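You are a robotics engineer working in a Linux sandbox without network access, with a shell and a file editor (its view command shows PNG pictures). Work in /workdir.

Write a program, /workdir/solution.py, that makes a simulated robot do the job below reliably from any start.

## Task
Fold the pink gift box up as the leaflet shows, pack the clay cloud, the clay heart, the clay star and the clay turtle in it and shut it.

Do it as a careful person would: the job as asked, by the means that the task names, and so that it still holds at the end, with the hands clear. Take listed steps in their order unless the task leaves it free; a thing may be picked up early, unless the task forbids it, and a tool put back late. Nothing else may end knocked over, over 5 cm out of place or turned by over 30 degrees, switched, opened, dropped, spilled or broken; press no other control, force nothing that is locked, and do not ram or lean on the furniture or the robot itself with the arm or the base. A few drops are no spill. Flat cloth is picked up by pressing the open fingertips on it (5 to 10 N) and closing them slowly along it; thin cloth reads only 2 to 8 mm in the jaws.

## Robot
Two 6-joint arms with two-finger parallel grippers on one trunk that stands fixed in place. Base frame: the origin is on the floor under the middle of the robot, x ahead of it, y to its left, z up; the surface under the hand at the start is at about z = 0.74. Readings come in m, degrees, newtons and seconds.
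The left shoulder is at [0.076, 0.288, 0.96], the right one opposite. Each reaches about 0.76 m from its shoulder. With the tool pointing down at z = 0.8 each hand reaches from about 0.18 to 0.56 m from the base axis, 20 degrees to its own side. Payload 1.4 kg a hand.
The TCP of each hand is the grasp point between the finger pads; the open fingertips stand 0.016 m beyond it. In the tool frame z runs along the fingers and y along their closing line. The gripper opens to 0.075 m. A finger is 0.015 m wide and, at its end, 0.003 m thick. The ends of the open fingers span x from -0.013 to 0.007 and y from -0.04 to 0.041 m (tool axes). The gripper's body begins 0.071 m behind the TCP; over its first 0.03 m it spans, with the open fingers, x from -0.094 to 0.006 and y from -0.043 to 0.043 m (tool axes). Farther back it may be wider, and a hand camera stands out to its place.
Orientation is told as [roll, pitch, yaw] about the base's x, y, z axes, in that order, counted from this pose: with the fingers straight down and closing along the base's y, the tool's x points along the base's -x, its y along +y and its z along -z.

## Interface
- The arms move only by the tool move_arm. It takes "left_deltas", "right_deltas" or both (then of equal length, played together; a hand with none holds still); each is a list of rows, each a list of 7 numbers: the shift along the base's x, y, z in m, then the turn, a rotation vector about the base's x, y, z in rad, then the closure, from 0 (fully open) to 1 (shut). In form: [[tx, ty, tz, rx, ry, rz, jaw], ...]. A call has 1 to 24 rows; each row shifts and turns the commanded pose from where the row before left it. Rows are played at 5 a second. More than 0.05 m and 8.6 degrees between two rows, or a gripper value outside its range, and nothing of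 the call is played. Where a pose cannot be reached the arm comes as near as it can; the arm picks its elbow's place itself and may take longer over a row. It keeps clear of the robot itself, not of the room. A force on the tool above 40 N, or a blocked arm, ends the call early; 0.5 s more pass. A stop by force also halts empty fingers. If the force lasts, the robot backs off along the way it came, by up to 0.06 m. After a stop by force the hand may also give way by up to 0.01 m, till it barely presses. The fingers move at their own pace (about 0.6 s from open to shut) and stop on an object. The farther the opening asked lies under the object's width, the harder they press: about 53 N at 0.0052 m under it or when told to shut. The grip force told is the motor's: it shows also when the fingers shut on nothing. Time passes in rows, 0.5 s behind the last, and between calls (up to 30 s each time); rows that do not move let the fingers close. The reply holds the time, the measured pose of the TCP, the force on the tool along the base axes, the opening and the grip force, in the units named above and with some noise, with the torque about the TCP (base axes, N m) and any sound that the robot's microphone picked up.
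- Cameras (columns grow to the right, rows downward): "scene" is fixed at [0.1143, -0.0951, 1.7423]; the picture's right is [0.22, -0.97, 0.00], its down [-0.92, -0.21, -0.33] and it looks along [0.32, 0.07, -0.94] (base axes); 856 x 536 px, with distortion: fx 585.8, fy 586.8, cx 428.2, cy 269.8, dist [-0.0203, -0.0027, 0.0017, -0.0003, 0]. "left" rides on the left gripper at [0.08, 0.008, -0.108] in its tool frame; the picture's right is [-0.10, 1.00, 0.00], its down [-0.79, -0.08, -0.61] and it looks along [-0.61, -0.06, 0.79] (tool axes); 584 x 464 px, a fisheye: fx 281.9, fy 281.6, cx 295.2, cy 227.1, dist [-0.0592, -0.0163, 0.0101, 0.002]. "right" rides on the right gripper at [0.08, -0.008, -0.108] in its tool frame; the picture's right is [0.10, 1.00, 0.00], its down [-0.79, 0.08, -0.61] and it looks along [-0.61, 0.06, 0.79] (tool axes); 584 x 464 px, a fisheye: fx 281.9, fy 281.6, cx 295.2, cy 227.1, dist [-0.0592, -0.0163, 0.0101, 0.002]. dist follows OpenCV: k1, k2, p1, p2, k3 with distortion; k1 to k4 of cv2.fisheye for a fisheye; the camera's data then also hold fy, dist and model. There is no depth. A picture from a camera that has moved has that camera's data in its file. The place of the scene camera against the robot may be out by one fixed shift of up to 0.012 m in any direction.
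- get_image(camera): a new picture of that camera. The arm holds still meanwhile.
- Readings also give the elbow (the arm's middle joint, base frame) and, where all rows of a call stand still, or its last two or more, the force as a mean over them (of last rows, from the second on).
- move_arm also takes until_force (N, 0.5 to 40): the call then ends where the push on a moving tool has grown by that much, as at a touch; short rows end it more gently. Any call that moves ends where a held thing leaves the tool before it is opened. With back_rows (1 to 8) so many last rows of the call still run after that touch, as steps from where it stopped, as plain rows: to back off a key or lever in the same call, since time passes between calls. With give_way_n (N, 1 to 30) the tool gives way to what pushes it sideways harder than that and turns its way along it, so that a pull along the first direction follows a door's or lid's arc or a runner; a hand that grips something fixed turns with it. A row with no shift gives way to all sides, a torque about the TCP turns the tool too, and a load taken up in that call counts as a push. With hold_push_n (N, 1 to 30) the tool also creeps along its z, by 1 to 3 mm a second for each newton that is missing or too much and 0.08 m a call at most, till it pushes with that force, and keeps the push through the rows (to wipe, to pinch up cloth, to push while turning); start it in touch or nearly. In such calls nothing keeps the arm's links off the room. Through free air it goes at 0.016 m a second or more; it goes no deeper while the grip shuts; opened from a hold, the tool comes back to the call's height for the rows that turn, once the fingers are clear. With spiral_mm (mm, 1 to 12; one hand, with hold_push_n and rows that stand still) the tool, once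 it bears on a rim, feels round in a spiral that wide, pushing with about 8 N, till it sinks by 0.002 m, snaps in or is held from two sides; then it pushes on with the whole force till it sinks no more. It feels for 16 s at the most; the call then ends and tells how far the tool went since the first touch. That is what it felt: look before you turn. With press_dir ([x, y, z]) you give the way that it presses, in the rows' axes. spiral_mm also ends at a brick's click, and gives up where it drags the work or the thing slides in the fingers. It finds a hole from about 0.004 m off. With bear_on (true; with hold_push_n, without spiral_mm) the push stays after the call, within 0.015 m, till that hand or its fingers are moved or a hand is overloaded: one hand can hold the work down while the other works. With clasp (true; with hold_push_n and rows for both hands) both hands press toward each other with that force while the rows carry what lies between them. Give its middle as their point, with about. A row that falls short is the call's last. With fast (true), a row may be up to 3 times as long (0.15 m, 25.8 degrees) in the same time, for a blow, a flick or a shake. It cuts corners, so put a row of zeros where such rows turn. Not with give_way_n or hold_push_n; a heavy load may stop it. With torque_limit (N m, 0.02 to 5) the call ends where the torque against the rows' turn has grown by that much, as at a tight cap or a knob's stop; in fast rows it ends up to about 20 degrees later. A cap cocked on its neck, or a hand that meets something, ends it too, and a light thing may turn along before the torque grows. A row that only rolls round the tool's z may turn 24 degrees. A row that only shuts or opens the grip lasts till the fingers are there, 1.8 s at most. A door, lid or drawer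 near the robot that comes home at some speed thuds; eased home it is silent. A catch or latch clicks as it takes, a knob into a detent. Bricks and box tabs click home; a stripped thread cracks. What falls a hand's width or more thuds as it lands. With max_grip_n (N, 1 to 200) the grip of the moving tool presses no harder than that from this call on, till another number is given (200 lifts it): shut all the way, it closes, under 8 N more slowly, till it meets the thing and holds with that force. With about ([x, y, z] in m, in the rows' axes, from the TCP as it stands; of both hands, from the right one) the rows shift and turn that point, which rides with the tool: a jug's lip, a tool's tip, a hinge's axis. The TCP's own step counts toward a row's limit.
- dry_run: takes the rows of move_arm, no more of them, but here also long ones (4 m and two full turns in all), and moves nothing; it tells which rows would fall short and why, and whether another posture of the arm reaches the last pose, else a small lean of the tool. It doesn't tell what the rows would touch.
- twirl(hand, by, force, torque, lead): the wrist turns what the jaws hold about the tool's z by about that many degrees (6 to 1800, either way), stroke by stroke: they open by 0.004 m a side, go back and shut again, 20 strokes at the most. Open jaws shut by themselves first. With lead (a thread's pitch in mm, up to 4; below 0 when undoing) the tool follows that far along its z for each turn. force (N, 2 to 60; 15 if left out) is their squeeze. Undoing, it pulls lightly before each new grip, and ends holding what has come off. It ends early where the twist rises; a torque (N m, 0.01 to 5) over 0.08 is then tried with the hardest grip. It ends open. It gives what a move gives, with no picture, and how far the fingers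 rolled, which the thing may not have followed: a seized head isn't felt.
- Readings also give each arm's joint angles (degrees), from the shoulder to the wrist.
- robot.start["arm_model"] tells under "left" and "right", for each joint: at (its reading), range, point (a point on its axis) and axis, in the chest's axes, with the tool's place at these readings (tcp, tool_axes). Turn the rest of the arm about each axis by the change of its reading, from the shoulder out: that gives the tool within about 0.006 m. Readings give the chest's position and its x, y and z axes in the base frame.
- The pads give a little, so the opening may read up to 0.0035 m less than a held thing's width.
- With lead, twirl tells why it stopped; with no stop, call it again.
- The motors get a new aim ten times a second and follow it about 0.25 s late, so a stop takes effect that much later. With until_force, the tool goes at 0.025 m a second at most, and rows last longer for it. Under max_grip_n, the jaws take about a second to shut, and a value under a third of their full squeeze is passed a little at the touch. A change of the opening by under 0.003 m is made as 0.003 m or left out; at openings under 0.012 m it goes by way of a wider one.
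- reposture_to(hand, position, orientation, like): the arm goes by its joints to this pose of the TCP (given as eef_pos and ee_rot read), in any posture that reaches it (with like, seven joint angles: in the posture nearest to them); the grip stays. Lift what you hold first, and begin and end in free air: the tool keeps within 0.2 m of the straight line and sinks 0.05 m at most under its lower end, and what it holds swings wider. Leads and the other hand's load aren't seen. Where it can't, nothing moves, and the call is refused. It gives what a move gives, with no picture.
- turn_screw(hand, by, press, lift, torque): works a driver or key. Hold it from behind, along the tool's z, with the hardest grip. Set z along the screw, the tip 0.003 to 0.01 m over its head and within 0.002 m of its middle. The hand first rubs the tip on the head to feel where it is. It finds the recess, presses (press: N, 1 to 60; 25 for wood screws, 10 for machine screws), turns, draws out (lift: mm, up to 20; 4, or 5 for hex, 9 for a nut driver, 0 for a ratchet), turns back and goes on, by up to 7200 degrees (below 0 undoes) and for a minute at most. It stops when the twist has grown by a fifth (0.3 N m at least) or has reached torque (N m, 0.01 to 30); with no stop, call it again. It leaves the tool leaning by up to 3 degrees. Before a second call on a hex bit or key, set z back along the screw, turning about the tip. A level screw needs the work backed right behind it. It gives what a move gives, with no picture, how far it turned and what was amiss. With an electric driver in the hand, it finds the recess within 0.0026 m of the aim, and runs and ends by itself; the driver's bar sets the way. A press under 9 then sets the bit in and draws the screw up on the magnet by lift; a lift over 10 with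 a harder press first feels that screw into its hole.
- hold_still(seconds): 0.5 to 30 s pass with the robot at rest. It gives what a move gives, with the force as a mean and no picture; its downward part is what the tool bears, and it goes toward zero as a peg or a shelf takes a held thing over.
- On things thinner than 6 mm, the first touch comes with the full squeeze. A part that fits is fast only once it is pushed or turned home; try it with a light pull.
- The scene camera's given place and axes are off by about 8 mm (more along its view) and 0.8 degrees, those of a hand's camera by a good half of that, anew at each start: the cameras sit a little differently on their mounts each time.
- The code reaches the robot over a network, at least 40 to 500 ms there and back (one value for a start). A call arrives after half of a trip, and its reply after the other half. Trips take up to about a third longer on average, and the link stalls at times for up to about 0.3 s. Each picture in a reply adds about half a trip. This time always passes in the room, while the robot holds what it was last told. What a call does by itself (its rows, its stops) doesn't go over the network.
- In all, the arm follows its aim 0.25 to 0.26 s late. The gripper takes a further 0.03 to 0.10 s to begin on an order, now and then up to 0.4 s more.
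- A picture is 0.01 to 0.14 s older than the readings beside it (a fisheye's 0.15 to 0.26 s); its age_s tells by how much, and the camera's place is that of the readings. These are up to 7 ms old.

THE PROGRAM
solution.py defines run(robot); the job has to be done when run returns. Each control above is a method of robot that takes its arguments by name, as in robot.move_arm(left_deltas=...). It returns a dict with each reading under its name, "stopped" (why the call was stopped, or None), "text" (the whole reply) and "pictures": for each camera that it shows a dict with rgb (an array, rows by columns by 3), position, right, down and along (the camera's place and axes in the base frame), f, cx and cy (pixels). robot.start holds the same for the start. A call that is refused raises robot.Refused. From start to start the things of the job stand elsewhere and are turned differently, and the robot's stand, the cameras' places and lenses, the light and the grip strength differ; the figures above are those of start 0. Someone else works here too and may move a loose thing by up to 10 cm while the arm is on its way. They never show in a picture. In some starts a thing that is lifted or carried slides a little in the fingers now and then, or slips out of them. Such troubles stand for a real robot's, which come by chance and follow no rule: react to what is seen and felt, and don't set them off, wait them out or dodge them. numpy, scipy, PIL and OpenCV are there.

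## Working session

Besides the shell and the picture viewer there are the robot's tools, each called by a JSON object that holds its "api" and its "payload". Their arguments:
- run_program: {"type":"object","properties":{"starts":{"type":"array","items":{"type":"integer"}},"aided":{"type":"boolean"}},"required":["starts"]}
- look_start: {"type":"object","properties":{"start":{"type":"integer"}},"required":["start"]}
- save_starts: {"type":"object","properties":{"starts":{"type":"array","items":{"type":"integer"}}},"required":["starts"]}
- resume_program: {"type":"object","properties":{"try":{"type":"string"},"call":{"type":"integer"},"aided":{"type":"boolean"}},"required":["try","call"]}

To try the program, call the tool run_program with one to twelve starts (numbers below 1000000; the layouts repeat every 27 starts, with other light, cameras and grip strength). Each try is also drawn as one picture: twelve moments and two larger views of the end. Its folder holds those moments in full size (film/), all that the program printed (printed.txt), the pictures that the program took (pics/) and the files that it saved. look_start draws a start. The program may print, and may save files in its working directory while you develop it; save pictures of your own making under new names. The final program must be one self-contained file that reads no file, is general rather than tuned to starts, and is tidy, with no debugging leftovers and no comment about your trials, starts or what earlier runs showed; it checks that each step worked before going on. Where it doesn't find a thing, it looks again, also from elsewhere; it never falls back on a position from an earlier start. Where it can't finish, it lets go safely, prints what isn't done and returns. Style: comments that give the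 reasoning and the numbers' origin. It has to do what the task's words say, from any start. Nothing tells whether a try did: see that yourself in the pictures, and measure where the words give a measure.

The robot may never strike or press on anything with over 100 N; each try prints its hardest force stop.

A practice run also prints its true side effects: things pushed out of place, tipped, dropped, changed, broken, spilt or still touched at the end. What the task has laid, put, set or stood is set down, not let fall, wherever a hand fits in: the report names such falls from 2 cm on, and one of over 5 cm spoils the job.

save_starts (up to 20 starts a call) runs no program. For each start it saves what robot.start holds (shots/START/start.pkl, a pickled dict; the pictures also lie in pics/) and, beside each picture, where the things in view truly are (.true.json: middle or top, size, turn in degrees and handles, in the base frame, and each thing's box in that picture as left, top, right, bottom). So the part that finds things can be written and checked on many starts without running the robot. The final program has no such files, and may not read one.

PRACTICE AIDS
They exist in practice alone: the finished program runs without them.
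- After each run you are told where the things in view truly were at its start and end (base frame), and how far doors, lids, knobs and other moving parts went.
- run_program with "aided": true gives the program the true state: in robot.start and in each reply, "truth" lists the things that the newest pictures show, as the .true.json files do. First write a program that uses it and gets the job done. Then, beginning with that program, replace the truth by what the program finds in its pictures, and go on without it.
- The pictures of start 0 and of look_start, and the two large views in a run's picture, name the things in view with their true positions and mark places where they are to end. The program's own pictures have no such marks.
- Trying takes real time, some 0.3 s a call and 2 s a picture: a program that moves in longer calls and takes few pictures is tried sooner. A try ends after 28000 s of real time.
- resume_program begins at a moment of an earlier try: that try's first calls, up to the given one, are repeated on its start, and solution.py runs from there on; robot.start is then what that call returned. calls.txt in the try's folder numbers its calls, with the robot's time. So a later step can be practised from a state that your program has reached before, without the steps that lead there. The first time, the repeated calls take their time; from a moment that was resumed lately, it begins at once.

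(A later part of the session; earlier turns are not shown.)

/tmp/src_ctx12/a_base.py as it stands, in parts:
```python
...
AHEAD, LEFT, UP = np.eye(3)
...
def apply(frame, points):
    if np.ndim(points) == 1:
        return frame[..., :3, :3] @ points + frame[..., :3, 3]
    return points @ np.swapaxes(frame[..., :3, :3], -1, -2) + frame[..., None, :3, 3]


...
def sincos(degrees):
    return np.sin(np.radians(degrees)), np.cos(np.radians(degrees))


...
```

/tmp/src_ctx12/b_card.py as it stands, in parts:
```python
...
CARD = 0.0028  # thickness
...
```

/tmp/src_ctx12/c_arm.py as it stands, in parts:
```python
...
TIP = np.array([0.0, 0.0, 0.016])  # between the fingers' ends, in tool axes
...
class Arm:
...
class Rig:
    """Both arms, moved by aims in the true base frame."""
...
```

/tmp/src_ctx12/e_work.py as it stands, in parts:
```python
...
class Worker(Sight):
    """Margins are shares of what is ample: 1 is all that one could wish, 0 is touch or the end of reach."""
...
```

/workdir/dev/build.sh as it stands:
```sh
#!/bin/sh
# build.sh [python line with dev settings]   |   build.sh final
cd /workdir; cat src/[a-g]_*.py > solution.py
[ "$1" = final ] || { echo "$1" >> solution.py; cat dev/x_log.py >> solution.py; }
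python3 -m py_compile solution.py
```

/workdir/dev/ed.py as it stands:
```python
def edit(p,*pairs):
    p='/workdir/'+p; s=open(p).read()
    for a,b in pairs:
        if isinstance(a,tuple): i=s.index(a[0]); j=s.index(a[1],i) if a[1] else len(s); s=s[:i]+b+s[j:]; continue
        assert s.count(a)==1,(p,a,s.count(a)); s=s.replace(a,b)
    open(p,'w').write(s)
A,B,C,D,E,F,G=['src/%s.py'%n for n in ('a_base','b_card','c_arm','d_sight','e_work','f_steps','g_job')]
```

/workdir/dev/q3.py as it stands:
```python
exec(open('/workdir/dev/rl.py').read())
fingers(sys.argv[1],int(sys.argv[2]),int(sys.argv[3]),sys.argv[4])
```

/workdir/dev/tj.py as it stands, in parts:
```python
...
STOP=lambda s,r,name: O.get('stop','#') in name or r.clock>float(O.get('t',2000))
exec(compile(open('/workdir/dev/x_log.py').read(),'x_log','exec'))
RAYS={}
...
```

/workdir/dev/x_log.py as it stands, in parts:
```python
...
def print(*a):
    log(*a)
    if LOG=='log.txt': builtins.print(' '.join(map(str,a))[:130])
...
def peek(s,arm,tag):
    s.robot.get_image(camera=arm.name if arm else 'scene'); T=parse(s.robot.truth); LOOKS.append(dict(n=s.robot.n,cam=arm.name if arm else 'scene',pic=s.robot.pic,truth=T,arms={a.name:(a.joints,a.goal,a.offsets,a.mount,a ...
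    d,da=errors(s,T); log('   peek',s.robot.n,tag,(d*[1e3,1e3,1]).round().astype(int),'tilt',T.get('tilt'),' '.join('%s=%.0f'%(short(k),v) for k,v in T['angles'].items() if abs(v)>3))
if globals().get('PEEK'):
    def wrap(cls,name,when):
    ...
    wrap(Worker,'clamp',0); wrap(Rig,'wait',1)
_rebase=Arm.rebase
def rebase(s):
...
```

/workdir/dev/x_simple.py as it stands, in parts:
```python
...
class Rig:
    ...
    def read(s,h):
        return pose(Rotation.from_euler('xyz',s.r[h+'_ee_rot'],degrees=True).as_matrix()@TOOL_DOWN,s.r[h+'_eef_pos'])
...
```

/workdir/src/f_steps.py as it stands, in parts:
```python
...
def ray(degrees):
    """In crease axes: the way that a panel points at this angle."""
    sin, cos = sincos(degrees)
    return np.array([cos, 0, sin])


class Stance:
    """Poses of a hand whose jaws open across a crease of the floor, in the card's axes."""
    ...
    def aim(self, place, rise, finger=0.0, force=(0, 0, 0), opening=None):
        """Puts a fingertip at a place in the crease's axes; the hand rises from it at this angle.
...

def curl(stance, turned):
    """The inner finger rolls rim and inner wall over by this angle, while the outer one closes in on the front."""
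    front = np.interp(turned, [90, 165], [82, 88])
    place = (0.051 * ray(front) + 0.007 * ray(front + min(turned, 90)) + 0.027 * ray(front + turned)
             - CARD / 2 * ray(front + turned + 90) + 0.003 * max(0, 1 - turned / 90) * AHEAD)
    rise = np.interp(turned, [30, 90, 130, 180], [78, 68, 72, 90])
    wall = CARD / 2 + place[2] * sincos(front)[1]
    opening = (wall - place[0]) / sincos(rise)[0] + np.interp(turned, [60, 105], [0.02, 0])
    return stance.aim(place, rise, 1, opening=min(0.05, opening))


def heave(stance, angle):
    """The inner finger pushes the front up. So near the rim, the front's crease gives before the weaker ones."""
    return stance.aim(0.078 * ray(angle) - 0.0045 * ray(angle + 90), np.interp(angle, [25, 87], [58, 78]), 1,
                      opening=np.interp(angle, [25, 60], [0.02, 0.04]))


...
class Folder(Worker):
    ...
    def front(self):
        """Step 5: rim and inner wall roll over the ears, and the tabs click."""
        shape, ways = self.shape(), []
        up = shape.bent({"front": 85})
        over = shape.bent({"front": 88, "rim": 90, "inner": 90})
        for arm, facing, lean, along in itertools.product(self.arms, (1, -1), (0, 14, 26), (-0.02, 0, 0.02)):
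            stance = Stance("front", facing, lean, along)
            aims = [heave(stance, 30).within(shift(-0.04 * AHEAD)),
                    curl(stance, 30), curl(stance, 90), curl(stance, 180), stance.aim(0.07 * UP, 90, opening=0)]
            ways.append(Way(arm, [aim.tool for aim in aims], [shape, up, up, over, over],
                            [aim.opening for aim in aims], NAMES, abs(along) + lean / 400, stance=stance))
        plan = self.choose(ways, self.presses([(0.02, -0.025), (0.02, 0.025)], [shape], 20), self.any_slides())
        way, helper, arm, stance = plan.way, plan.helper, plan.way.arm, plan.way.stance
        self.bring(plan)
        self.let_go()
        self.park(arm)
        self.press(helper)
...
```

View /workdir/pics/a.jpg

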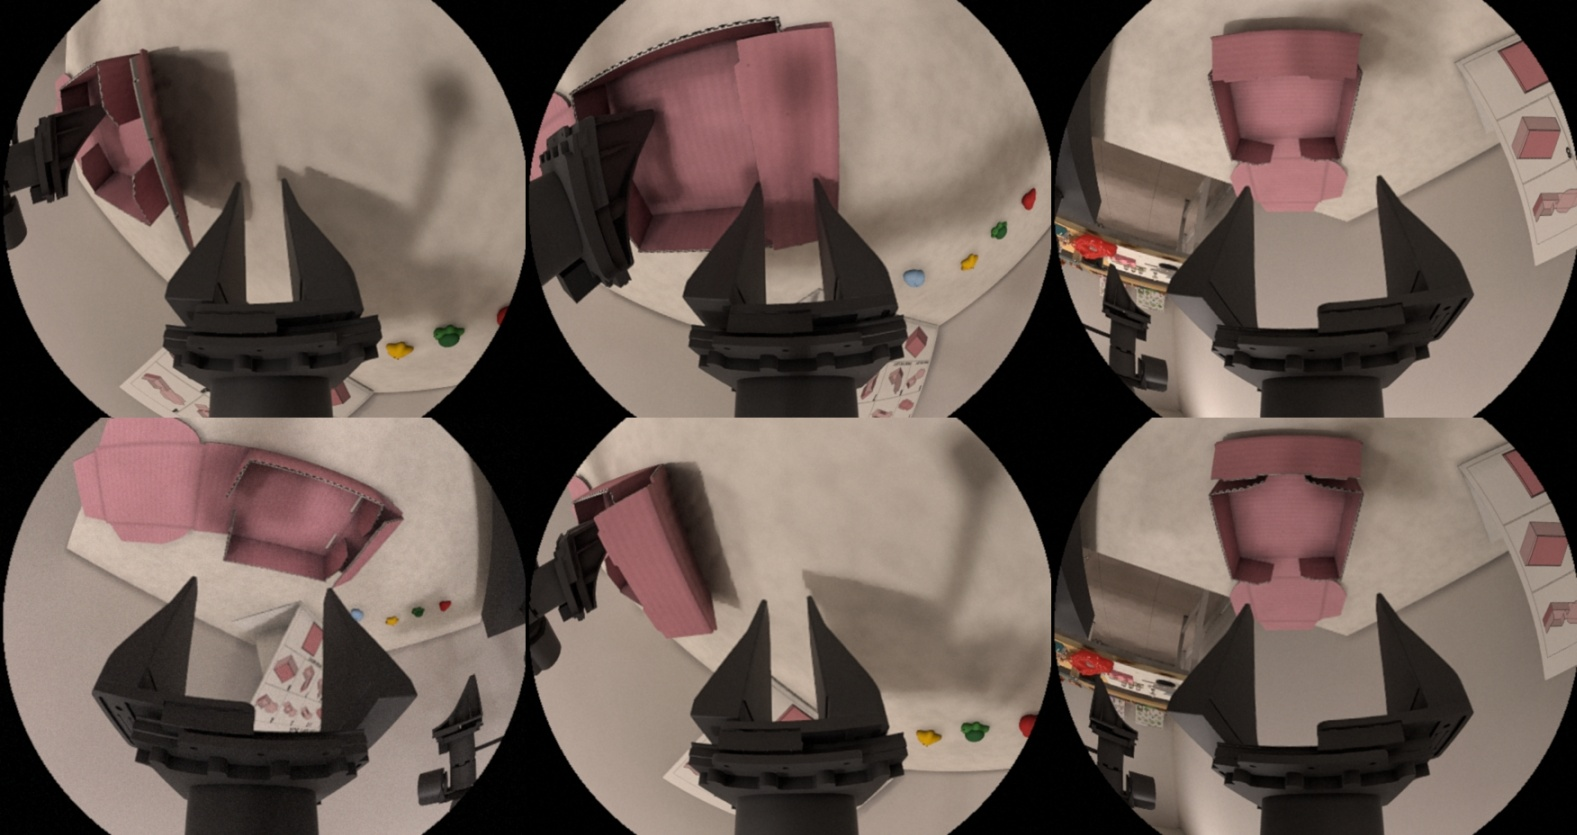

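```bash
cd /workdir; cat > /tmp/e1.py <<'EOF'
exec(open('/workdir/dev/ed.py').read())
edit(F,
(("def curl(stance","def heave("),
'''def curl(stance, turned):
    """The inner finger rolls rim and inner wall over by this angle.

    Once they point inward it no longer holds the front up; by then the outer finger is well below the front's top.
    """
    front = np.interp(turned, [60, 105], [82, 88])
    place = (0.051 * ray(front) + 0.007 * ray(front + min(turned, 90)) + 0.027 * ray(front + turned)
             - CARD / 2 * ray(front + turned + 90) + 0.003 * max(0, 1 - turned / 90) * AHEAD)
    rise = np.interp(turned, [30, 60, 75, 90, 120, 165, 180], [70, 52, 47, 48, 62, 78, 90])
    opening = (0.035 * sincos(front)[1] - place[0]) / sincos(rise)[0] + np.interp(turned, [60, 90], [0.04, 0])
    return stance.aim(place, rise, 1, opening=min(0.06, opening))


'''),
("curl(stance, 30), curl(stance, 90), curl(stance, 180)","curl(stance, 30), curl(stance, 75), curl(stance, 180)"))
s=open('/workdir/dev/x_log.py').read()
if 'STEERPEEK' not in s:
    s=s.replace("_rebase=Arm.rebase","""if globals().get('STEERPEEK'):
    _steer=Rig.steer
    def steer(s,arm,*a,**k):
        f=_steer(s,arm,*a,**k); peek(s,arm,'steer'); return f
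    Rig.steer=steer
    _leave=Worker.open_and_leave
    def leave(s,arm):
        if 'front' in [x.name for x in traceback.extract_stack()]: peek(s,arm,'leave')
        _leave(s,arm)
    Worker.open_and_leave=leave
_rebase=Arm.rebase""")
    s=s.replace("for k,v in T['angles'].items() if abs(v)>3))\nif glob","for k,v in sorted(T['angles'].items()) if abs(v)>3))\nif glob")
    open('/workdir/dev/x_log.py','w').write(s)
EOF
python /tmp/e1.py; python - <<'EOF'
exec(open('/workdir/dev/rl.py').read())
st=Stance('front',1,0)
for t in range(30,181,15):
    a=curl(st,t); print(t,sorted([tuple((apply(a.tool,TIP+[0,s*a.opening/2,0])*1e3).round().astype(int)[[0,2]].tolist()) for s in (1,-1)]),round(a.opening*1e3))
EOF
sed -n 1,26p dev/tw.py; timeout 550 python dev/u4.py 5 7 7 0.43 -0.016 -44 v=1 | cut -c1-260
```

```text
30 [(-124, 68), (-79, 84)] 48
45 [(-121, 52), (-71, 80)] 58
60 [(-111, 37), (-64, 74)] 60
75 [(-100, 25), (-56, 66)] 60
90 [(-84, 27), (-51, 56)] 44
105 [(-83, 25), (-50, 48)] 40
120 [(-83, 25), (-52, 41)] 35
135 [(-83, 24), (-56, 35)] 29
150 [(-83, 24), (-61, 30)] 23
165 [(-83, 24), (-67, 27)] 16
180 [(-83, 26), (-74, 26)] 9
import time,sys,traceback
exec(open('/workdir/dev/twin.py').read())
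for _f in ('src/c_arm.py','dev/x_truth.py','src/e_work.py','src/f_steps.py'): exec(compile(open('/workdir/'+_f).read(),_f,'exec'))
np.set_printoptions(suppress=True,linewidth=200,precision=3)
FAR={'cloud':(.22,.42,0),'heart':(.28,.42,0),'star':(.34,.42,0),'turtle':(.40,.42,0)}
def short(k): return ''.join(w[0] for w in k.split()) if ' ' in k else k
_choose=Worker.choose; CPU=[0]
def choose(s,*a,**k):
    t=time.time()
    try: return _choose(s,*a,**k)
    except Trouble:
        if os.environ.get('WHY'): why(s,*a,**k)
        raise
    finally: CPU[0]+=time.time()-t
Worker.choose=choose
_bring=Worker.bring
def bring(s,p):
    w,h,f=p.way,p.helper,p.frame
    m=[round(float(s.margins(x,f[None])[0]),2) for x in (w,h) if x]+[round(float(s.joint_margin([w,h] if h else [w],w.shapes,f)),2)]
    print('    plan',getattr(w,'name',''),w.arm.name,flat_place(f).round(2),'score %.2f'%p.score,m,'cost %.2f'%w.cost,h and (h.wall,round(h.cost,2)),'%.1fs'%CPU[0]); CPU[0]=0; _bring(s,p)
Worker.bring=bring
def state(W): return ' '.join('%s=%.0f'%(short(k),a) for k,a in W.angles().items() if abs(a)>3)
def steps(J):
    other=lambda: min(SIDES,key=J.card.angles.get)
    ears=lambda: J.ears([k for k in FOLDS if 'ear' in k and J.card.angles[k]<60])
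    return [('side1',J.first_side),('side2',lambda:J.side(other()))]+[('ear',ears)]*4+[('raise',J.raise_front),('front',J.front),('back',J.back)]+[(short(n),lambda n=n,t=t:J.lid_flap(n,t)) for n,t in (('left wing',143),('right wing',143),('flap',150))]+[('shut',J.shut)]
    plan  left [  0.45  -0.02 -64.  ] score 0.31 [1.0, 1.0, 0.46] cost 0.04 (None, 0.04) 7.2s
       2 front=40 ls=85 lfe=84 lbe=88 rs=85 rfe=84 rbe=88 [  0.43   -0.016 -44.   ] tilt 0 z -0 {}
       3 front=40 ls=85 lfe=84 lbe=88 rs=85 rfe=84 rbe=88 [  0.43   -0.016 -44.   ] tilt 0 z -0 {}
       5 front=40 ls=85 lfe=84 lbe=88 rs=85 rfe=84 rbe=88 [  0.43   -0.016 -44.   ] tilt 0 z -0 {}
       6 front=40 ls=85 lfe=84 lbe=88 rs=85 rfe=84 rbe=88 [  0.429  -0.017 -44.187] tilt 0 z 0 {'left side|left finger1': 46.6, 'left side|left finger-1': 46.6}
       7 front=40 ls=85 lfe=84 lbe=88 rs=85 rfe=84 rbe=88 [  0.449  -0.016 -64.409] tilt 1 z 2 {'left side|left finger1': 33.0, 'left side|left finger-1': 40.3}
       8 front=40 ls=85 lfe=84 lbe=88 rs=85 rfe=84 rbe=88 [  0.449  -0.015 -64.252] tilt 2 z 2 {'left side|left finger1': 22.3, 'left side|left finger-1': 29.1}
       9 front=40 ls=85 lfe=84 lbe=88 rs=85 rfe=84 rbe=88 [  0.45   -0.015 -64.112] tilt 0 z -0 {}
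       10 front=40 ls=85 lfe=84 lbe=88 rs=85 rfe=84 rbe=88 [  0.45   -0.015 -64.112] tilt 0 z -0 {}
       11 front=40 ls=85 lfe=84 lbe=88 rs=85 rfe=84 rbe=88 [  0.45   -0.015 -64.112] tilt 0 z -0 {}
       12 front=40 ls=85 lfe=84 lbe=88 rs=85 rfe=84 rbe=88 [  0.45   -0.015 -64.112] tilt 0 z -0 {}
       14 front=40 ls=85 lfe=84 lbe=88 rs=85 rfe=84 rbe=88 [  0.45   -0.015 -64.055] tilt 0 z -0 {'floor|right finger-1': 21.6}
       15 front=40 ls=85 lfe=84 lbe=88 rs=85 rfe=84 rbe=88 [  0.45   -0.015 -64.036] tilt 0 z -0 {'floor|right finger-1': 21.8}
       17 front=44 ls=85 lfe=84 lbe=88 rs=85 rfe=84 rbe=88 [  0.449  -0.015 -64.03 ] tilt 0 z -0 {'floor|right finger-1': 21.8}
       18 front=44 ls=85 lfe=84 lbe=88 rs=85 rfe=84 rbe=88 [  0.449  -0.015 -64.029] tilt 0 z -0 {'floor|right finger-1': 21.8}
       19 front=53 rim=5 inner=5 ls=85 lfe=84 lbe=88 rs=85 rfe=84 rbe=88 [  0.449  -0.015 -64.025] tilt 0 z -0 {'left finger-1|inner': 0.9, 'floor|right finger-1': 21.9}
       20 front=54 rim=5 inner=5 ls=85 lfe=84 lbe=88 rs=85 rfe=84 rbe=88 [  0.449  -0.015 -64.026] tilt 0 z -0 {'left finger-1|inner': 0.8, 'floor|right finger-1': 21.9}
       21 front=55 rim=6 inner=5 ls=85 lfe=84 lbe=88 rs=85 rfe=84 rbe=88 [  0.449  -0.015 -64.024] tilt 0 z -0 {'left finger-1|inner': 0.9, 'floor|right finger-1': 21.9}
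       22 front=62 rim=9 inner=8 ls=85 lfe=85 lbe=88 rs=85 rfe=85 rbe=88 [  0.449  -0.015 -64.016] tilt 0 z -0 {'left finger-1|inner': 1.5, 'floor|right finger-1': 22.0}
       23 front=62 rim=9 inner=8 ls=85 lfe=85 lbe=88 rs=85 rfe=85 rbe=88 [  0.449  -0.015 -64.013] tilt 0 z -0 {'left finger-1|inner': 1.5, 'floor|right finger-1': 21.9}
       24 front=63 rim=9 inner=8 ls=85 lfe=86 lbe=88 rs=85 rfe=86 rbe=88 [  0.449  -0.015 -64.014] tilt 0 z -0 {'left finger-1|inner': 1.5, 'floor|right finger-1': 21.8}
       25 front=69 rim=11 inner=9 ls=84 lfe=86 lbe=88 rs=84 rfe=86 rbe=88 [  0.449  -0.015 -64.01 ] tilt 0 z -0 {'left finger-1|inner': 1.8, 'floor|right finger-1': 22.0}
       26 front=70 rim=11 inner=10 ls=84 lfe=86 lbe=88 rs=84 rfe=86 rbe=88 [  0.449  -0.015 -64.009] tilt 0 z -0 {'left finger-1|inner': 1.8, 'floor|right finger-1': 21.9}
       27 front=71 rim=11 inner=10 ls=84 lfe=87 lbe=88 rs=84 rfe=87 rbe=88 [  0.449  -0.015 -64.003] tilt 0 z -0 {'left finger-1|inner': 1.9, 'floor|right finger-1': 22.2}
       28 front=77 rim=11 inner=8 ls=84 lfe=88 lbe=88 rs=84 rfe=88 rbe=88 [  0.449  -0.015 -63.996] tilt 0 z -0 {'left finger-1|inner': 3.2, 'floor|right finger-1': 22.4}
       29 front=79 rim=11 inner=8 ls=84 lfe=88 lbe=88 rs=84 rfe=88 rbe=88 [  0.45   -0.015 -63.998] tilt 0 z -0 {'left finger-1|inner': 3.5, 'floor|right finger-1': 22.2}
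       30 front=81 rim=11 inner=8 ls=84 lfe=88 lbe=88 rs=84 rfe=88 rbe=88 [  0.45   -0.015 -64.   ] tilt 0 z -0 {'left finger-1|inner': 3.5, 'floor|right finger-1': 22.1}
       31 front=86 rim=11 inner=9 ls=85 lfe=89 lbe=88 rs=85 rfe=89 rbe=88 [  0.45   -0.015 -63.991] tilt 0 z -0 {'left finger-1|inner': 3.2, 'floor|right finger-1': 22.4}
       32 front=87 rim=10 inner=8 ls=85 lfe=89 lbe=88 rs=85 rfe=89 rbe=88 [  0.45   -0.015 -63.993] tilt 0 z -0 {'left finger-1|inner': 3.0, 'floor|right finger-1': 22.5}
       33 front=87 rim=10 inner=8 ls=85 lfe=89 lbe=88 rs=85 rfe=89 rbe=88 [  0.45   -0.015 -63.991] tilt 0 z -0 {'left finger-1|inner': 2.8, 'floor|right finger-1': 22.5}
       34 front=91 rim=16 inner=13 ls=85 lfe=91 lbe=88 rs=85 rfe=91 rbe=88 [  0.45   -0.015 -63.991] tilt 0 z -0 {'left finger-1|inner': 3.7, 'floor|right finger-1': 22.2}
       35 front=91 rim=16 inner=12 ls=85 lfe=91 lbe=88 rs=85 rfe=91 rbe=88 [  0.45   -0.015 -63.988] tilt 0 z -0 {'left finger-1|inner': 3.6, 'floor|right finger-1': 22.3}
       36 front=91 rim=17 inner=12 ls=85 lfe=91 lbe=88 rs=85 rfe=91 rbe=88 [  0.45   -0.015 -63.989] tilt 0 z -0 {'left finger-1|inner': 3.7, 'floor|right finger-1': 22.1}
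       37 front=91 rim=29 inner=15 ls=85 lfe=92 lbe=88 rs=85 rfe=92 rbe=88 [  0.45   -0.015 -63.99 ] tilt 0 z -0 {'left finger-1|inner': 4.1, 'floor|right finger-1': 22.3}
       38 front=91 rim=30 inner=14 ls=85 lfe=92 lbe=88 rs=85 rfe=92 rbe=88 [  0.45   -0.015 -63.985] tilt 0 z -0 {'left finger-1|inner': 3.9, 'floor|right finger-1': 21.9}
       39 front=91 rim=30 inner=14 ls=85 lfe=92 lbe=88 rs=85 rfe=92 rbe=88 [  0.45   -0.015 -63.984] tilt 0 z -0 {'left finger-1|inner': 3.8, 'floor|right finger-1': 21.7}
       40 front=91 rim=44 inner=16 ls=86 lfe=93 lbe=88 rs=86 rfe=93 rbe=88 [  0.45   -0.015 -63.983] tilt 0 z -0 {'left finger-1|inner': 4.5, 'floor|right finger-1': 22.0}
       41 front=90 rim=47 inner=16 ls=86 lfe=92 lbe=88 rs=86 rfe=92 rbe=88 [  0.45   -0.015 -63.978] tilt 0 z -0 {'left finger-1|inner': 4.5, 'floor|right finger-1': 21.8}
       42 front=88 rim=52 inner=16 ls=86 lfe=89 lbe=88 rs=86 rfe=89 rbe=88 [  0.45   -0.015 -63.972] tilt 0 z -0 {'left finger-1|inner': 4.6, 'floor|right finger-1': 21.8}
       43 front=87 rim=68 inner=16 ls=86 lfe=90 lbe=88 rs=86 rfe=90 rbe=88 [  0.45   -0.015 -63.972] tilt 0 z -0 {'front|left finger1': 6.4, 'left finger-1|inner': 4.7, 'floor|right finger-1': 22.2}
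       44 front=87 rim=73 inner=17 ls=87 lfe=90 lbe=88 rs=87 rfe=90 rbe=88 [  0.45   -0.015 -63.969] tilt 0 z -0 {'front|left finger1': 5.6, 'left finger-1|inner': 4.9, 'floor|right finger-1': 22.2}
       45 front=91 rim=84 inner=17 ls=90 lfe=91 lbe=88 rs=90 rfe=91 rbe=88 [  0.45   -0.015 -63.966] tilt 0 z -0 {'front|left finger1': 2.7, 'left finger-1|inner': 4.8, 'floor|right finger-1': 22.2, 'rim|left front ear': 1.3, 'rim|right front ear': 1.3}
       46 front=89 rim=95 inner=22 ls=90 lfe=89 lbe=88 rs=90 rfe=89 rbe=88 [  0.45   -0.015 -63.965] tilt 0 z -0 {'front|left finger1': 3.8, 'left finger-1|inner': 5.7, 'floor|right finger-1': 22.3, 'rim|left front ear': 4.6, 'rim|right front ear': 4.6}
       47 front=89 rim=95 inner=36 ls=90 lfe=89 lbe=88 rs=90 rfe=89 rbe=88 [  0.45   -0.015 -63.966] tilt 0 z -0 {'front|left finger1': 5.5, 'left finger-1|inner': 5.9, 'floor|right finger-1': 22.3, 'rim|left front ear': 5.8, 'rim|right front ear': 5.8}
       48 front=89 rim=95 inner=52 ls=90 lfe=89 lbe=88 rs=90 rfe=89 rbe=88 [  0.45   -0.015 -63.968] tilt 0 z -0 {'front|left finger1': 7.2, 'left finger-1|inner': 5.7, 'floor|right finger-1': 22.3, 'rim|left front ear': 4.5, 'rim|right front ear': 4.5}
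       49 front=89 rim=95 inner=52 ls=90 lfe=89 lbe=88 rs=90 rfe=89 rbe=88 [  0.45   -0.015 -63.963] tilt 0 z -0 {'front|left finger1': 7.4, 'left finger-1|inner': 5.4, 'floor|right finger-1': 22.2, 'rim|left front ear': 3.8, 'rim|right front ear': 3.8}
       50 front=89 rim=94 inner=54 ls=90 lfe=89 lbe=88 rs=90 rfe=89 rbe=88 [  0.45   -0.015 -63.96 ] tilt 0 z -0 {'front|left finger1': 7.0, 'left finger-1|inner': 5.3, 'floor|right finger-1': 22.3, 'rim|left front ear': 4.6, 'rim|right front ear': 4.6}
       51 front=89 rim=95 inner=69 ls=90 lfe=89 lbe=88 rs=90 rfe=89 rbe=88 [  0.45   -0.015 -63.959] tilt 0 z -0 {'front|left finger1': 8.8, 'left finger-1|inner': 5.7, 'floor|right finger-1': 22.3, 'rim|left front ear': 4.0, 'rim|right front ear': 4.0, 'inner
       52 front=89 rim=94 inner=69 ls=90 lfe=89 lbe=88 rs=90 rfe=89 rbe=88 [  0.45   -0.015 -63.956] tilt 0 z -0 {'front|left finger1': 8.5, 'left finger-1|inner': 5.4, 'floor|right finger-1': 22.3, 'rim|left front ear': 3.7, 'rim|right front ear': 3.7, 'inner
       53 front=89 rim=94 inner=69 ls=90 lfe=89 lbe=88 rs=90 rfe=89 rbe=88 [  0.45   -0.015 -63.952] tilt 0 z -0 {'front|left finger1': 8.4, 'left finger-1|inner': 5.2, 'floor|right finger-1': 22.3, 'rim|left front ear': 3.5, 'rim|right front ear': 3.5}
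       54 front=90 rim=89 inner=91 ls=90 lfe=89 lbe=88 rs=90 rfe=89 rbe=88 [  0.45   -0.015 -63.944] tilt 0 z -0 {'front|left finger1': 8.6, 'left finger-1|inner': 4.8, 'floor|right finger-1': 21.7}
       55 front=90 rim=89 inner=91 ls=90 lfe=89 lbe=88 rs=90 rfe=89 rbe=88 [  0.45   -0.015 -63.938] tilt 0 z -0 {'front|left finger1': 8.4, 'left finger-1|inner': 4.9, 'floor|right finger-1': 22.9}
       56 front=90 rim=89 inner=91 ls=90 lfe=89 lbe=88 rs=90 rfe=89 rbe=88 [  0.45   -0.015 -63.936] tilt 0 z -0 {'front|left finger1': 8.3, 'left finger-1|inner': 4.9, 'floor|right finger-1': 22.9}
       57 front=90 rim=89 inner=92 ls=90 lfe=89 lbe=88 rs=90 rfe=89 rbe=88 [  0.45   -0.015 -63.922] tilt 0 z -0 {'front|left finger1': 54.1, 'left finger-1|inner': 54.0, 'floor|right finger-1': 22.5}
       58 front=90 rim=89 inner=91 ls=90 lfe=89 lbe=88 rs=90 rfe=89 rbe=88 [  0.45   -0.015 -63.916] tilt 0 z -0 {'front|left finger1': 52.3, 'left finger-1|inner': 53.2, 'floor|right finger-1': 20.7}
       59 front=90 rim=89 inner=91 ls=90 lfe=90 lbe=88 rs=90 rfe=90 rbe=88 [  0.45   -0.015 -63.915] tilt 0 z -0 {'floor|right finger-1': 21.7}
       60 front=90 rim=89 inner=91 ls=90 lfe=90 lbe=88 rs=90 rfe=90 rbe=88 [  0.45   -0.015 -63.915] tilt 0 z -0 {'floor|right finger-1': 21.8}
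       62 front=90 rim=89 inner=91 ls=90 lfe=90 lbe=88 rs=90 rfe=90 rbe=88 [  0.45   -0.015 -63.915] tilt 0 z -0 {'floor|right finger-1': 21.8}
       63 front=91 rim=90 inner=91 ls=90 lfe=90 lbe=88 rs=90 rfe=90 rbe=88 [  0.45   -0.015 -63.906] tilt 0 z -0 {'rim|left finger1': 9.7, 'rim|left finger-1': 9.9, 'floor|right finger-1': 22.3}
       64 front=90 rim=89 inner=91 ls=90 lfe=90 lbe=88 rs=90 rfe=90 rbe=88 [  0.45   -0.015 -63.906] tilt 0 z -0 {'floor|right finger-1': 22.0}
       65 front=90 rim=89 inner=91 ls=90 lfe=90 lbe=88 rs=90 rfe=90 rbe=88 [  0.45   -0.015 -63.915] tilt 0 z -0 {}
front  0-65 t=89 [  0.45   -0.015 -63.915] front=90 rim=89 inner=91 ls=90 lfe=90 lbe=88 rs=90 rfe=90 rbe=88 
wall 21.08227038383484
```

```bash
cd /workdir; sed -i 's/\[70, 52, 47, 48, 62, 78, 90\]/[70, 55, 51, 53, 64, 78, 90]/' src/f_steps.py; dev/build.sh "GUARD=True; PEEK=True; STEERPEEK=True; RESUME=[('048_start5',358)]; STOP=lambda s,r,name: len(TROUBLES)>=1"
```

```text
(no output)
```

{"api": "resume_program", "payload": {"try": "048_start5", "call": 358, "aided": true}}

```text
start 5: the program ran to its end; ended at 845 s after 121 calls; force stops 0; side effects: none; picture: runs/049_start5/film.png
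truly, at the start (base frame, m): pink gift box middle [0.371, 0.045, 0.741], turned -103.0 degrees; clay cloud middle [0.484, 0.327, 0.749], turned 79.0 degrees; pink gift box inside top [0.373, 0.045, 0.743], turned -103.0 degrees; clay heart middle [0.391, 0.229, 0.749], turned -161.0 degrees; clay star middle [0.471, -0.209, 0.749], turned 44.0 degrees; clay turtle middle [0.549, -0.179, 0.749], turned 47.0 degrees; pink gift box right side middle [0.347, -0.054, 0.741], turned to -0.0 degrees (shut 90.0, open 0.0); pink gift box left side middle [0.394, 0.144, 0.741], turned to -0.0 degrees (shut 90.0, open 0.0); pink gift box left front ear middle [0.29, 0.169, 0.741], turned to -0.0 degrees (shut 90.0, open 0.0); pink gift box right front ear middle [0.243, -0.029, 0.741], turned to -0.0 degrees (shut 90.0, open 0.0); pink gift box right back ear middle [0.451, -0.079, 0.741], turned to 0.0 degrees (shut 90.0, open 0.0); pink gift box front wall middle [0.267, 0.07, 0.741], turned to -0.0 degrees (shut 90.0, open 0.0); pink gift box wall top middle [0.238, 0.076, 0.741], turned to -0.0 degrees (shut 90.0, open 0.0); pink gift box left back ear middle [0.498, 0.12, 0.741], turned to 0.0 degrees (shut 90.0, open 0.0); pink gift box inner wall middle [0.211, 0.083, 0.741], turned to 0.0 degrees (shut 90.0, open 0.0); pink gift box back wall middle [0.475, 0.02, 0.741], turned to -0.0 degrees (shut 90.0, open 0.0)
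truly, at the end (base frame, m): pink gift box middle [0.427, -0.017, 0.741], turned -153.0 degrees; clay cloud middle [0.484, 0.327, 0.749], turned 79.0 degrees; pink gift box inside top [0.428, -0.018, 0.743], turned -153.0 degrees; clay heart middle [0.26, 0.414, 0.749], turned -84.0 degrees; clay star middle [0.417, 0.413, 0.749], turned -78.0 degrees; clay turtle middle [0.342, 0.403, 0.749], turned 30.0 degrees; pink gift box right lid wing middle [0.441, -0.248, 0.748], turned to 1.2 degrees (shut 90.0, open 0.0); pink gift box wall top middle [0.377, 0.083, 0.786], turned to 39.2 degrees (shut 90.0, open 0.0); pink gift box right back ear middle [0.417, -0.11, 0.77], turned to 89.3 degrees (shut 90.0, open 0.0); pink gift box inner wall middle [0.387, 0.062, 0.799], turned to 64.9 degrees (shut 90.0, open 0.0); pink gift box right side middle [0.357, -0.053, 0.767], turned to 83.6 degrees (shut 90.0, open 0.0); pink gift box front wall middle [0.384, 0.07, 0.762], turned to 53.2 degrees (shut 90.0, open 0.0); pink gift box right front ear middle [0.345, 0.034, 0.77], turned to 82.7 degrees (shut 90.0, open 0.0); pink gift box left front ear middle [0.435, 0.079, 0.77], turned to 82.8 degrees (shut 90.0, open 0.0); pink gift box lid middle [0.522, -0.203, 0.748], turned to -1.8 degrees (shut 90.0, open 0.0); pink gift box back wall middle [0.476, -0.112, 0.743], turned to 3.8 degrees (shut 90.0, open 0.0)
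truly, parts that move: pink gift box right side turns from 90 (shut) to 0 (open) degrees: -0 at the start, -0 to 142 on the way, 83.6 at the end; pink gift box left side turns from 90 (shut) to 0 (open) degrees: -0 at the start, -0 to 90.6 on the way, 83.7 at the end; pink gift box left front ear turns from 90 (shut) to 0 (open) degrees: -0 at the start, -1.1 to 139.5 on the way, 82.8 at the end; pink gift box right front ear turns from 90 (shut) to 0 (open) degrees: -0 at the start, -11.9 to 140.1 on the way, 82.7 at the end; pink gift box right back ear turns from 90 (shut) to 0 (open) degrees: 0 at the start, -12.2 to 151.4 on the way, 89.3 at the end; pink gift box front wall turns from 90 (shut) to 0 (open) degrees: -0 at the start, -0 to 92.9 on the way, 53.2 at the end; pink gift box wall top turns from 90 (shut) to 0 (open) degrees: -0 at the start, -0 to 69.4 on the way, 39.2 at the end; pink gift box left back ear turns from 90 (shut) to 0 (open) degrees: 0 at the start, -1.6 to 152.3 on the way, 89.9 at the end
Trouble in rolling the front over: the tabs have not clicked
DEV STOP before rolling the front over
```

```bash
cd /workdir; cat runs/049_start5/log.txt | cut -c1-200
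```

```text
resumed ('048_start5', 358)
  state [  0.428  -0.016 -43.857] front=40 ls=82 lfe=82 lbe=90 rs=83 rfe=82 rbe=90
STEP 358 t=0 rolling the front over
   plan  left [  0.43  -0.02 -63.86] score 0.51 (None, 0.08) 24.5s
   peek 360 leave [5 1 0] tilt 0 back=4 front=39 lbe=90 lfe=82 ls=81 rbe=89 rfe=83 rs=83
   look 367 l ok 122/21 [2 0 0] 
   peek 369 clamp [2 0 0] tilt 0 back=4 front=39 lbe=90 lfe=82 ls=81 rbe=89 rfe=83 rs=82
   peek 372 leave [ 1 -1  0] tilt 0 back=4 front=39 lbe=90 lfe=82 ls=83 rbe=89 rfe=83 rs=82
   look 379 r ok 180/1 [3 1 1] 
   look 383 l ok 118/18 [3 0 1] 
   peek 386 steer [3 0 1] tilt 0 back=4 front=45 lbe=90 lfe=82 ls=83 rbe=89 rfe=83 rs=82
   peek 388 steer [3 0 1] tilt 0 back=4 front=56 lbe=90 lfe=83 ls=83 rbe=89 rfe=83 rs=82
   peek 391 steer [3 0 1] tilt 0 back=4 front=66 lbe=90 lfe=85 ls=82 rbe=89 rfe=84 rs=81 rim=3
   peek 394 steer [3 0 1] tilt 0 back=4 front=74 inner=4 lbe=90 lfe=86 ls=82 rbe=89 rfe=86 rs=81 rim=4
   peek 397 steer [3 0 1] tilt 0 back=4 front=82 inner=4 lbe=90 lfe=88 ls=81 rbe=89 rfe=88 rs=81 rim=5
   peek 401 steer [3 0 1] tilt 0 back=4 front=89 inner=4 lbe=90 lfe=90 ls=81 rbe=89 rfe=90 rs=81 rim=4
   peek 405 steer [3 0 1] tilt 0 back=4 front=91 inner=8 lbe=90 lfe=97 ls=81 rbe=89 rfe=96 rs=80 rim=10
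   peek 409 steer [3 0 1] tilt 0 back=4 front=93 inner=12 lbe=90 lfe=108 ls=81 rbe=89 rfe=107 rs=80 rim=23
   peek 413 steer [3 0 1] tilt 0 back=4 front=93 inner=12 lbe=90 lfe=106 ls=81 rbe=89 rfe=105 rs=80 rim=42
   peek 417 steer [3 0 1] tilt 0 back=4 front=93 inner=14 lbe=90 lfe=106 ls=81 rbe=89 rfe=106 rs=81 rim=57
   peek 421 steer [3 0 1] tilt 0 back=4 front=92 inner=16 lbe=90 lfe=108 ls=82 rbe=89 rfe=107 rs=82 rim=60
   peek 425 steer [3 0 1] tilt 0 back=4 front=92 inner=18 lbe=90 lfe=109 ls=83 rbe=89 rfe=109 rs=83 rim=63
   peek 429 steer [3 0 1] tilt 0 back=4 front=92 inner=20 lbe=90 lfe=109 ls=84 rbe=89 rfe=109 rs=84 rim=65
   peek 433 steer [3 1 1] tilt 0 back=4 front=91 inner=34 lbe=90 lfe=108 ls=85 rbe=89 rfe=108 rs=85 rim=60
   !! 434 {'stopped': 'stopped in row 2 (left hand): the held thing left the tool; the commanded pose is now the measured one'}
   peek 437 steer [3 1 1] tilt 0 back=4 front=89 inner=103 lbe=90 lfe=90 ls=88 rbe=89 rfe=90 rs=88 rim=66
   peek 441 steer [3 1 1] tilt 0 back=4 front=90 inner=109 lbe=90 lfe=90 ls=88 rbe=89 rfe=90 rs=88 rim=69
   peek 443 leave [3 1 1] tilt 0 back=4 front=90 inner=111 lbe=90 lfe=90 ls=88 rbe=89 rfe=90 rs=88 rim=69
   look 448 l BAD 64/24 x4 [ 5 -2  0] inner=67+23 rim=40+50 front=56+32
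   GUARD
   refit 68/5
Trouble in rolling the front over: the tabs have not clicked
   at 460 [('front', 1761)]
   rebase 464 left [-2.  2. -8.] [0.6 1.2 0.1]
   rebase 468 right [-5. -3. -6.] [-0.8  0.8  0.2]
   rebase 469 left [3. 0. 7.] [-0.  -1.2 -0.1]
   look 471 s ok 72/0 x19 [ 7 -9  0] rim=39-6 inner=65+9 front=53-11
   look 474 l ok 174/4 [ 7 -7  0] inner=65+15 rim=39-16 front=53-4
   GUARD
   refit 180/1
   rebase 476 right [-7.  2. -3.] [0.3 0.3 0.5]
   look 478 r ok 211/2 [5 0 0] 
  state [  0.432  -0.017 -63.133] front=53 rim=39 inner=65 ls=84 lfe=83 lbe=90 rs=83 rfe=83 rbe=89
STEP 479 t=845 rolling the front over
DEV STOP before rolling the front over
```

```bash
cd /workdir; python dev/q3.py 049_start5 395 446 left | cut -c1-150; cat runs/030_start19/log.txt | tail -40 | cut -c1-220
```

```text
395 steer (-130, 1, 70) (-91, 1, 79) aim (-128, 1, 71) (-89, 2, 79) F [ 1.   0.1 -0.4] [ 5.4  1.9 -0.2] op 39.8 g 0.1
396 steer (-128, 1, 71) (-89, 1, 79) aim (-128, 1, 71) (-89, 2, 79) F [ 1.2  0.1 -0.5] [3.3 2.4 0. ] op 39.8 g 0.1
398 steer (-127, 2, 63) (-82, 2, 79) aim (-123, 1, 68) (-78, 2, 84) F [ 1.2  0.1 -0.5] [-1.  -1.4  1.7] op 47.8 g 0.1
399 steer (-126, 1, 65) (-81, 2, 81) aim (-123, 1, 68) (-78, 2, 84) F [ 1.2 -0.   0.5] [-1.2 -1.   1.2] op 47.8 g 0.2
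400 steer (-123, 1, 67) (-78, 1, 83) aim (-123, 1, 68) (-78, 2, 84) F [ 1.4 -0.1  0.9] [-1.7 -2.6  3.2] op 47.8 g 0.0
402 steer (-122, 1, 57) (-71, 1, 84) aim (-120, 1, 53) (-69, 2, 80) F [ 1.4 -0.1  0.9] [-0.5 -1.7 -0.3] op 57.4 g 0.1
403 steer (-120, 1, 56) (-69, 1, 83) aim (-120, 1, 53) (-69, 2, 80) F [ 2.9 -0.1 -0.9] [ 2.7 -1.2 -3.1] op 57.4 g 0.0
404 steer (-120, 1, 55) (-69, 1, 82) aim (-120, 1, 53) (-69, 2, 80) F [ 3.8 -0.  -2.1] [ 2.7 -0.6 -2.8] op 57.4 g 0.0
406 steer (-108, 1, 43) (-58, 1, 78) aim (-111, 2, 40) (-62, 2, 74) F [ 4.3  0.1 -3. ] [ 3.  -0.3 -4.4] op 60.5 g 0.1
407 steer (-108, 1, 42) (-59, 2, 78) aim (-111, 2, 40) (-62, 2, 74) F [ 4.   0.3 -3.4] [ 3.1  1.5 -4.8] op 60.5 g 0.2
408 steer (-108, 2, 42) (-59, 3, 77) aim (-111, 2, 40) (-62, 2, 74) F [ 3.8  0.4 -3.7] [ 2.4  1.9 -4.8] op 60.5 g 0.3
410 steer (-96, 2, 33) (-52, 2, 70) aim (-99, 2, 29) (-55, 2, 66) F [ 3.4  0.5 -3.9] [ 2.5  0.2 -5.5] op 57.6 g 0.6
411 steer (-96, 2, 32) (-52, 3, 69) aim (-99, 2, 29) (-55, 2, 66) F [ 3.3  0.6 -4.4] [ 2.5  1.9 -5.8] op 57.8 g 1.1
412 steer (-96, 3, 32) (-52, 3, 69) aim (-99, 2, 29) (-55, 2, 66) F [ 3.2  0.6 -4.8] [ 0.5  0.5 -5.1] op 57.8 g 1.5
414 steer (-84, 2, 36) (-51, 2, 61) aim (-83, 2, 31) (-50, 2, 56) F [ 3.1  0.6 -5.1] [ 7.5  1.8 -8.7] op 41.4 g 0.1
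415 steer (-83, 2, 35) (-50, 2, 60) aim (-83, 2, 31) (-50, 2, 56) F [ 4.7  0.5 -6.5] [ 7.8  0.9 -9.5] op 41.4 g 0.1
416 steer (-83, 2, 36) (-50, 2, 61) aim (-83, 2, 31) (-50, 2, 56) F [ 4.9  0.4 -6.3] [ 8.   1.3 -7. ] op 41.3 g 0.0
418 steer (-82, 1, 39) (-49, 2, 59) aim (-81, 2, 28) (-48, 2, 48) F [ 5.   0.3 -6.2] [ 11.1   1.3 -12. ] op 38.2 g 0.1
419 steer (-81, 1, 38) (-49, 2, 59) aim (-81, 2, 28) (-48, 2, 48) F [ 5.   0.2 -6.3] [ 12.    1.4 -11.8] op 38.2 g 0.0
420 steer (-81, 1, 38) (-49, 2, 58) aim (-81, 2, 28) (-48, 2, 48) F [ 4.9  0.1 -6.3] [ 10.1   0.6 -11.7] op 38.2 g 0.1
422 steer (-79, 1, 42) (-49, 2, 57) aim (-81, 2, 26) (-50, 2, 41) F [ 4.9  0.1 -6.3] [ 10.6   1.9 -13.1] op 33.9 g 0.1
423 steer (-79, 1, 41) (-49, 2, 57) aim (-81, 2, 26) (-50, 2, 41) F [ 4.6  0.1 -6.6] [  8.6   1.4 -14.6] op 34.1 g 0.1
424 steer (-79, 1, 41) (-49, 2, 56) aim (-81, 2, 26) (-50, 2, 41) F [ 4.4  0.1 -6.7] [  5.7  -0.6 -11.4] op 34.1 g 0.1
426 steer (-76, 1, 44) (-49, 2, 55) aim (-81, 2, 25) (-54, 2, 35) F [ 4.3  0.1 -6.8] [ 10.9   2.3 -13.1] op 29.4 g 7.8
427 steer (-76, 1, 44) (-49, 2, 55) aim (-81, 2, 25) (-54, 2, 35) F [ 3.8  0.1 -7. ] [  7.3  -1.4 -16.2] op 29.1 g 7.2
428 steer (-76, 1, 43) (-49, 2, 55) aim (-81, 2, 25) (-54, 2, 35) F [ 3.6  0.2 -7.1] [  8.4   0.1 -15.5] op 29.1 g 7.4
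430 steer (-76, 1, 44) (-51, 2, 53) aim (-81, 2, 24) (-59, 2, 30) F [ 3.5  0.2 -7.2] [ 10.1   1.3 -16.3] op 27.0 g 20.2
431 steer (-76, 1, 44) (-51, 2, 53) aim (-81, 2, 24) (-59, 2, 30) F [ 3.1  0.2 -7.4] [  8.2   0.3 -17.3] op 26.7 g 19.1
432 steer (-77, 1, 44) (-51, 2, 53) aim (-81, 2, 24) (-59, 2, 30) F [ 2.9  0.1 -7.4] [  8.6   0.1 -18.2] op 26.6 g 17.7
434 steer (-78, 2, 34) (-64, 2, 37) aim (-82, 2, 24) (-67, 2, 27) F [ 2.8  0.1 -7.5] [ 0.2  0.4 -1.3] op 14.7 g 4.3
435 steer (-79, 3, 25) (-65, 3, 28) aim (-82, 2, 24) (-67, 2, 27) F [ 2.6  0.2 -7.6] [ 1.7  0.8 -7.1] op 14.7 g 4.5
436 steer (-79, 3, 23) (-65, 3, 26) aim (-82, 2, 24) (-67, 2, 27) F [ 2.4  0.2 -7.6] [ 5.1  2.7 -9.3] op 14.9 g 5.2
438 steer (-79, 3, 23) (-69, 3, 23) aim (-82, 2, 26) (-73, 2, 26) F [ 2.   0.2 -7.1] [ 7.5  2.1 -6.3] op 9.8 g 10.4
439 steer (-79, 3, 24) (-69, 3, 24) aim (-82, 2, 26) (-73, 2, 26) F [ 1.4  0.3 -6.2] [ 3.1  0.8 -3.9] op 9.6 g 9.3
440 steer (-79, 3, 24) (-70, 3, 24) aim (-82, 2, 26) (-73, 2, 26) F [ 0.9  0.3 -5.4] [ 3.6  2.  -2.2] op 9.6 g 8.7
442 front (-79, 3, 25) (-71, 3, 25) aim (-78, 2, 26) (-78, 2, 26) F [0. 0. 4.] [-0.3  0.1  4.2] op 8.3 g 53.0
444 open_and_leave (-79, 4, 24) (-71, 4, 24) aim (-78, 2, 26) (-78, 2, 26) F [0. 0. 0.] [-1.1 -0.8 -1.9] op 8.3 g 53.2
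445 jaws (-90, 4, 24) (-59, 4, 24) aim (-93, 2, 26) (-63, 2, 26) F [0. 0. 0.] [-2.1 -1.3 -1.8] op 30.6 g 0.2
446 open_and_leave (-95, 2, 66) (-64, 2, 66) aim (-93, 2, 71) (-63, 2, 71) F [0. 0. 0.] [ 1.4 -0.3  1.3] op 30.4 g 0.1
unload 349 r tip [-73.8 -22.9  32. ] off [4.2 1.3 3.1] [-0.6 -2.3  0.7] F [-3.5, -1.5, -0.3] op 14.4 spare 53 {'card': -3}
27.6
  pic  350 {'box': ([0.458, 0.002, 0.743], -2.0, 1), 'rim': 79.5, 'inner': 88.2, 'back': 0.7}
hard 351 r tip [-74.7 -22.   32.5] off [4.3 1.3 3.6] [-0.5 -2.3  0.7] F [-2.8, 0.0, 1.7] op 13.2 spare 53 {'card': -3}
58.0
  pic  352 {'box': ([0.458, 0.002, 0.743], -2.0, 1), 'rim': 75.0, 'right front ear': 90.2, 'inner': 95.2, 'front': 89.5}
up 353 r tip [-77.1 -23.6  34.7] off [ 1.9 -0.4  5.8] [-0.2 -1.1  0.3] F [-1.5, -0.4, -2.9] op 9.4 spare 53 {'card': -3}
58.1
  pic  354 {'box': ([0.456, 0.0, 0.744], -2.0, 1), 'rim': 69.9, 'inner': 108.1}
open 355 r tip [-79.  -23.9  28.9] off [-3.4 -2.8 -0.1] [-0.8  0.2  0.3] F [-2.7, -2.2, 1.7] op 20.4 spare 53 {'card': 4}
0.1
  pic  356 {'box': ([0.456, 0.0, 0.742], -2.0, 0), 'back': -0.1}
deep 357 r tip [-77.7 -22.8   9.6] off [-3.1 -1.6 -1.4] [-0.8  0.2  0.3] F [0.1, 0.2, 0.7] op 20.4 spare 56 {'card': 4}
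0.0
  pic  358 {'box': ([0.456, 0.0, 0.742], -2.0, 0)}
deep shut 359 r tip [-78.4 -21.7   9.6] off [-1.3 -0.6 -1.3] [-0.5 -0.1  0.4] F [2.5, 2.3, 1.7] op 8.4 spare 56 {'card': -5}
57.9
  pic  360 {'box': ([0.456, 0.0, 0.742], -2.0, 0), 'inner': 107.6, 'rim': 72.7}
MARK squeezed 360
open 361 r tip [-78.9 -21.6   9.6] off [-1.8 -0.4 -1.3] [-0.6 -0.   0.3] F [2.6, 1.5, -0.7] op 30.5 spare 56 {'card': 5}
0.0
  pic  362 {'box': ([0.455, 0.0, 0.741], -2.0, 0), 'inner': 106.3}
  pic  366 {'box': ([0.455, 0.0, 0.741], -2.0, 0)}
MARK front 366
```

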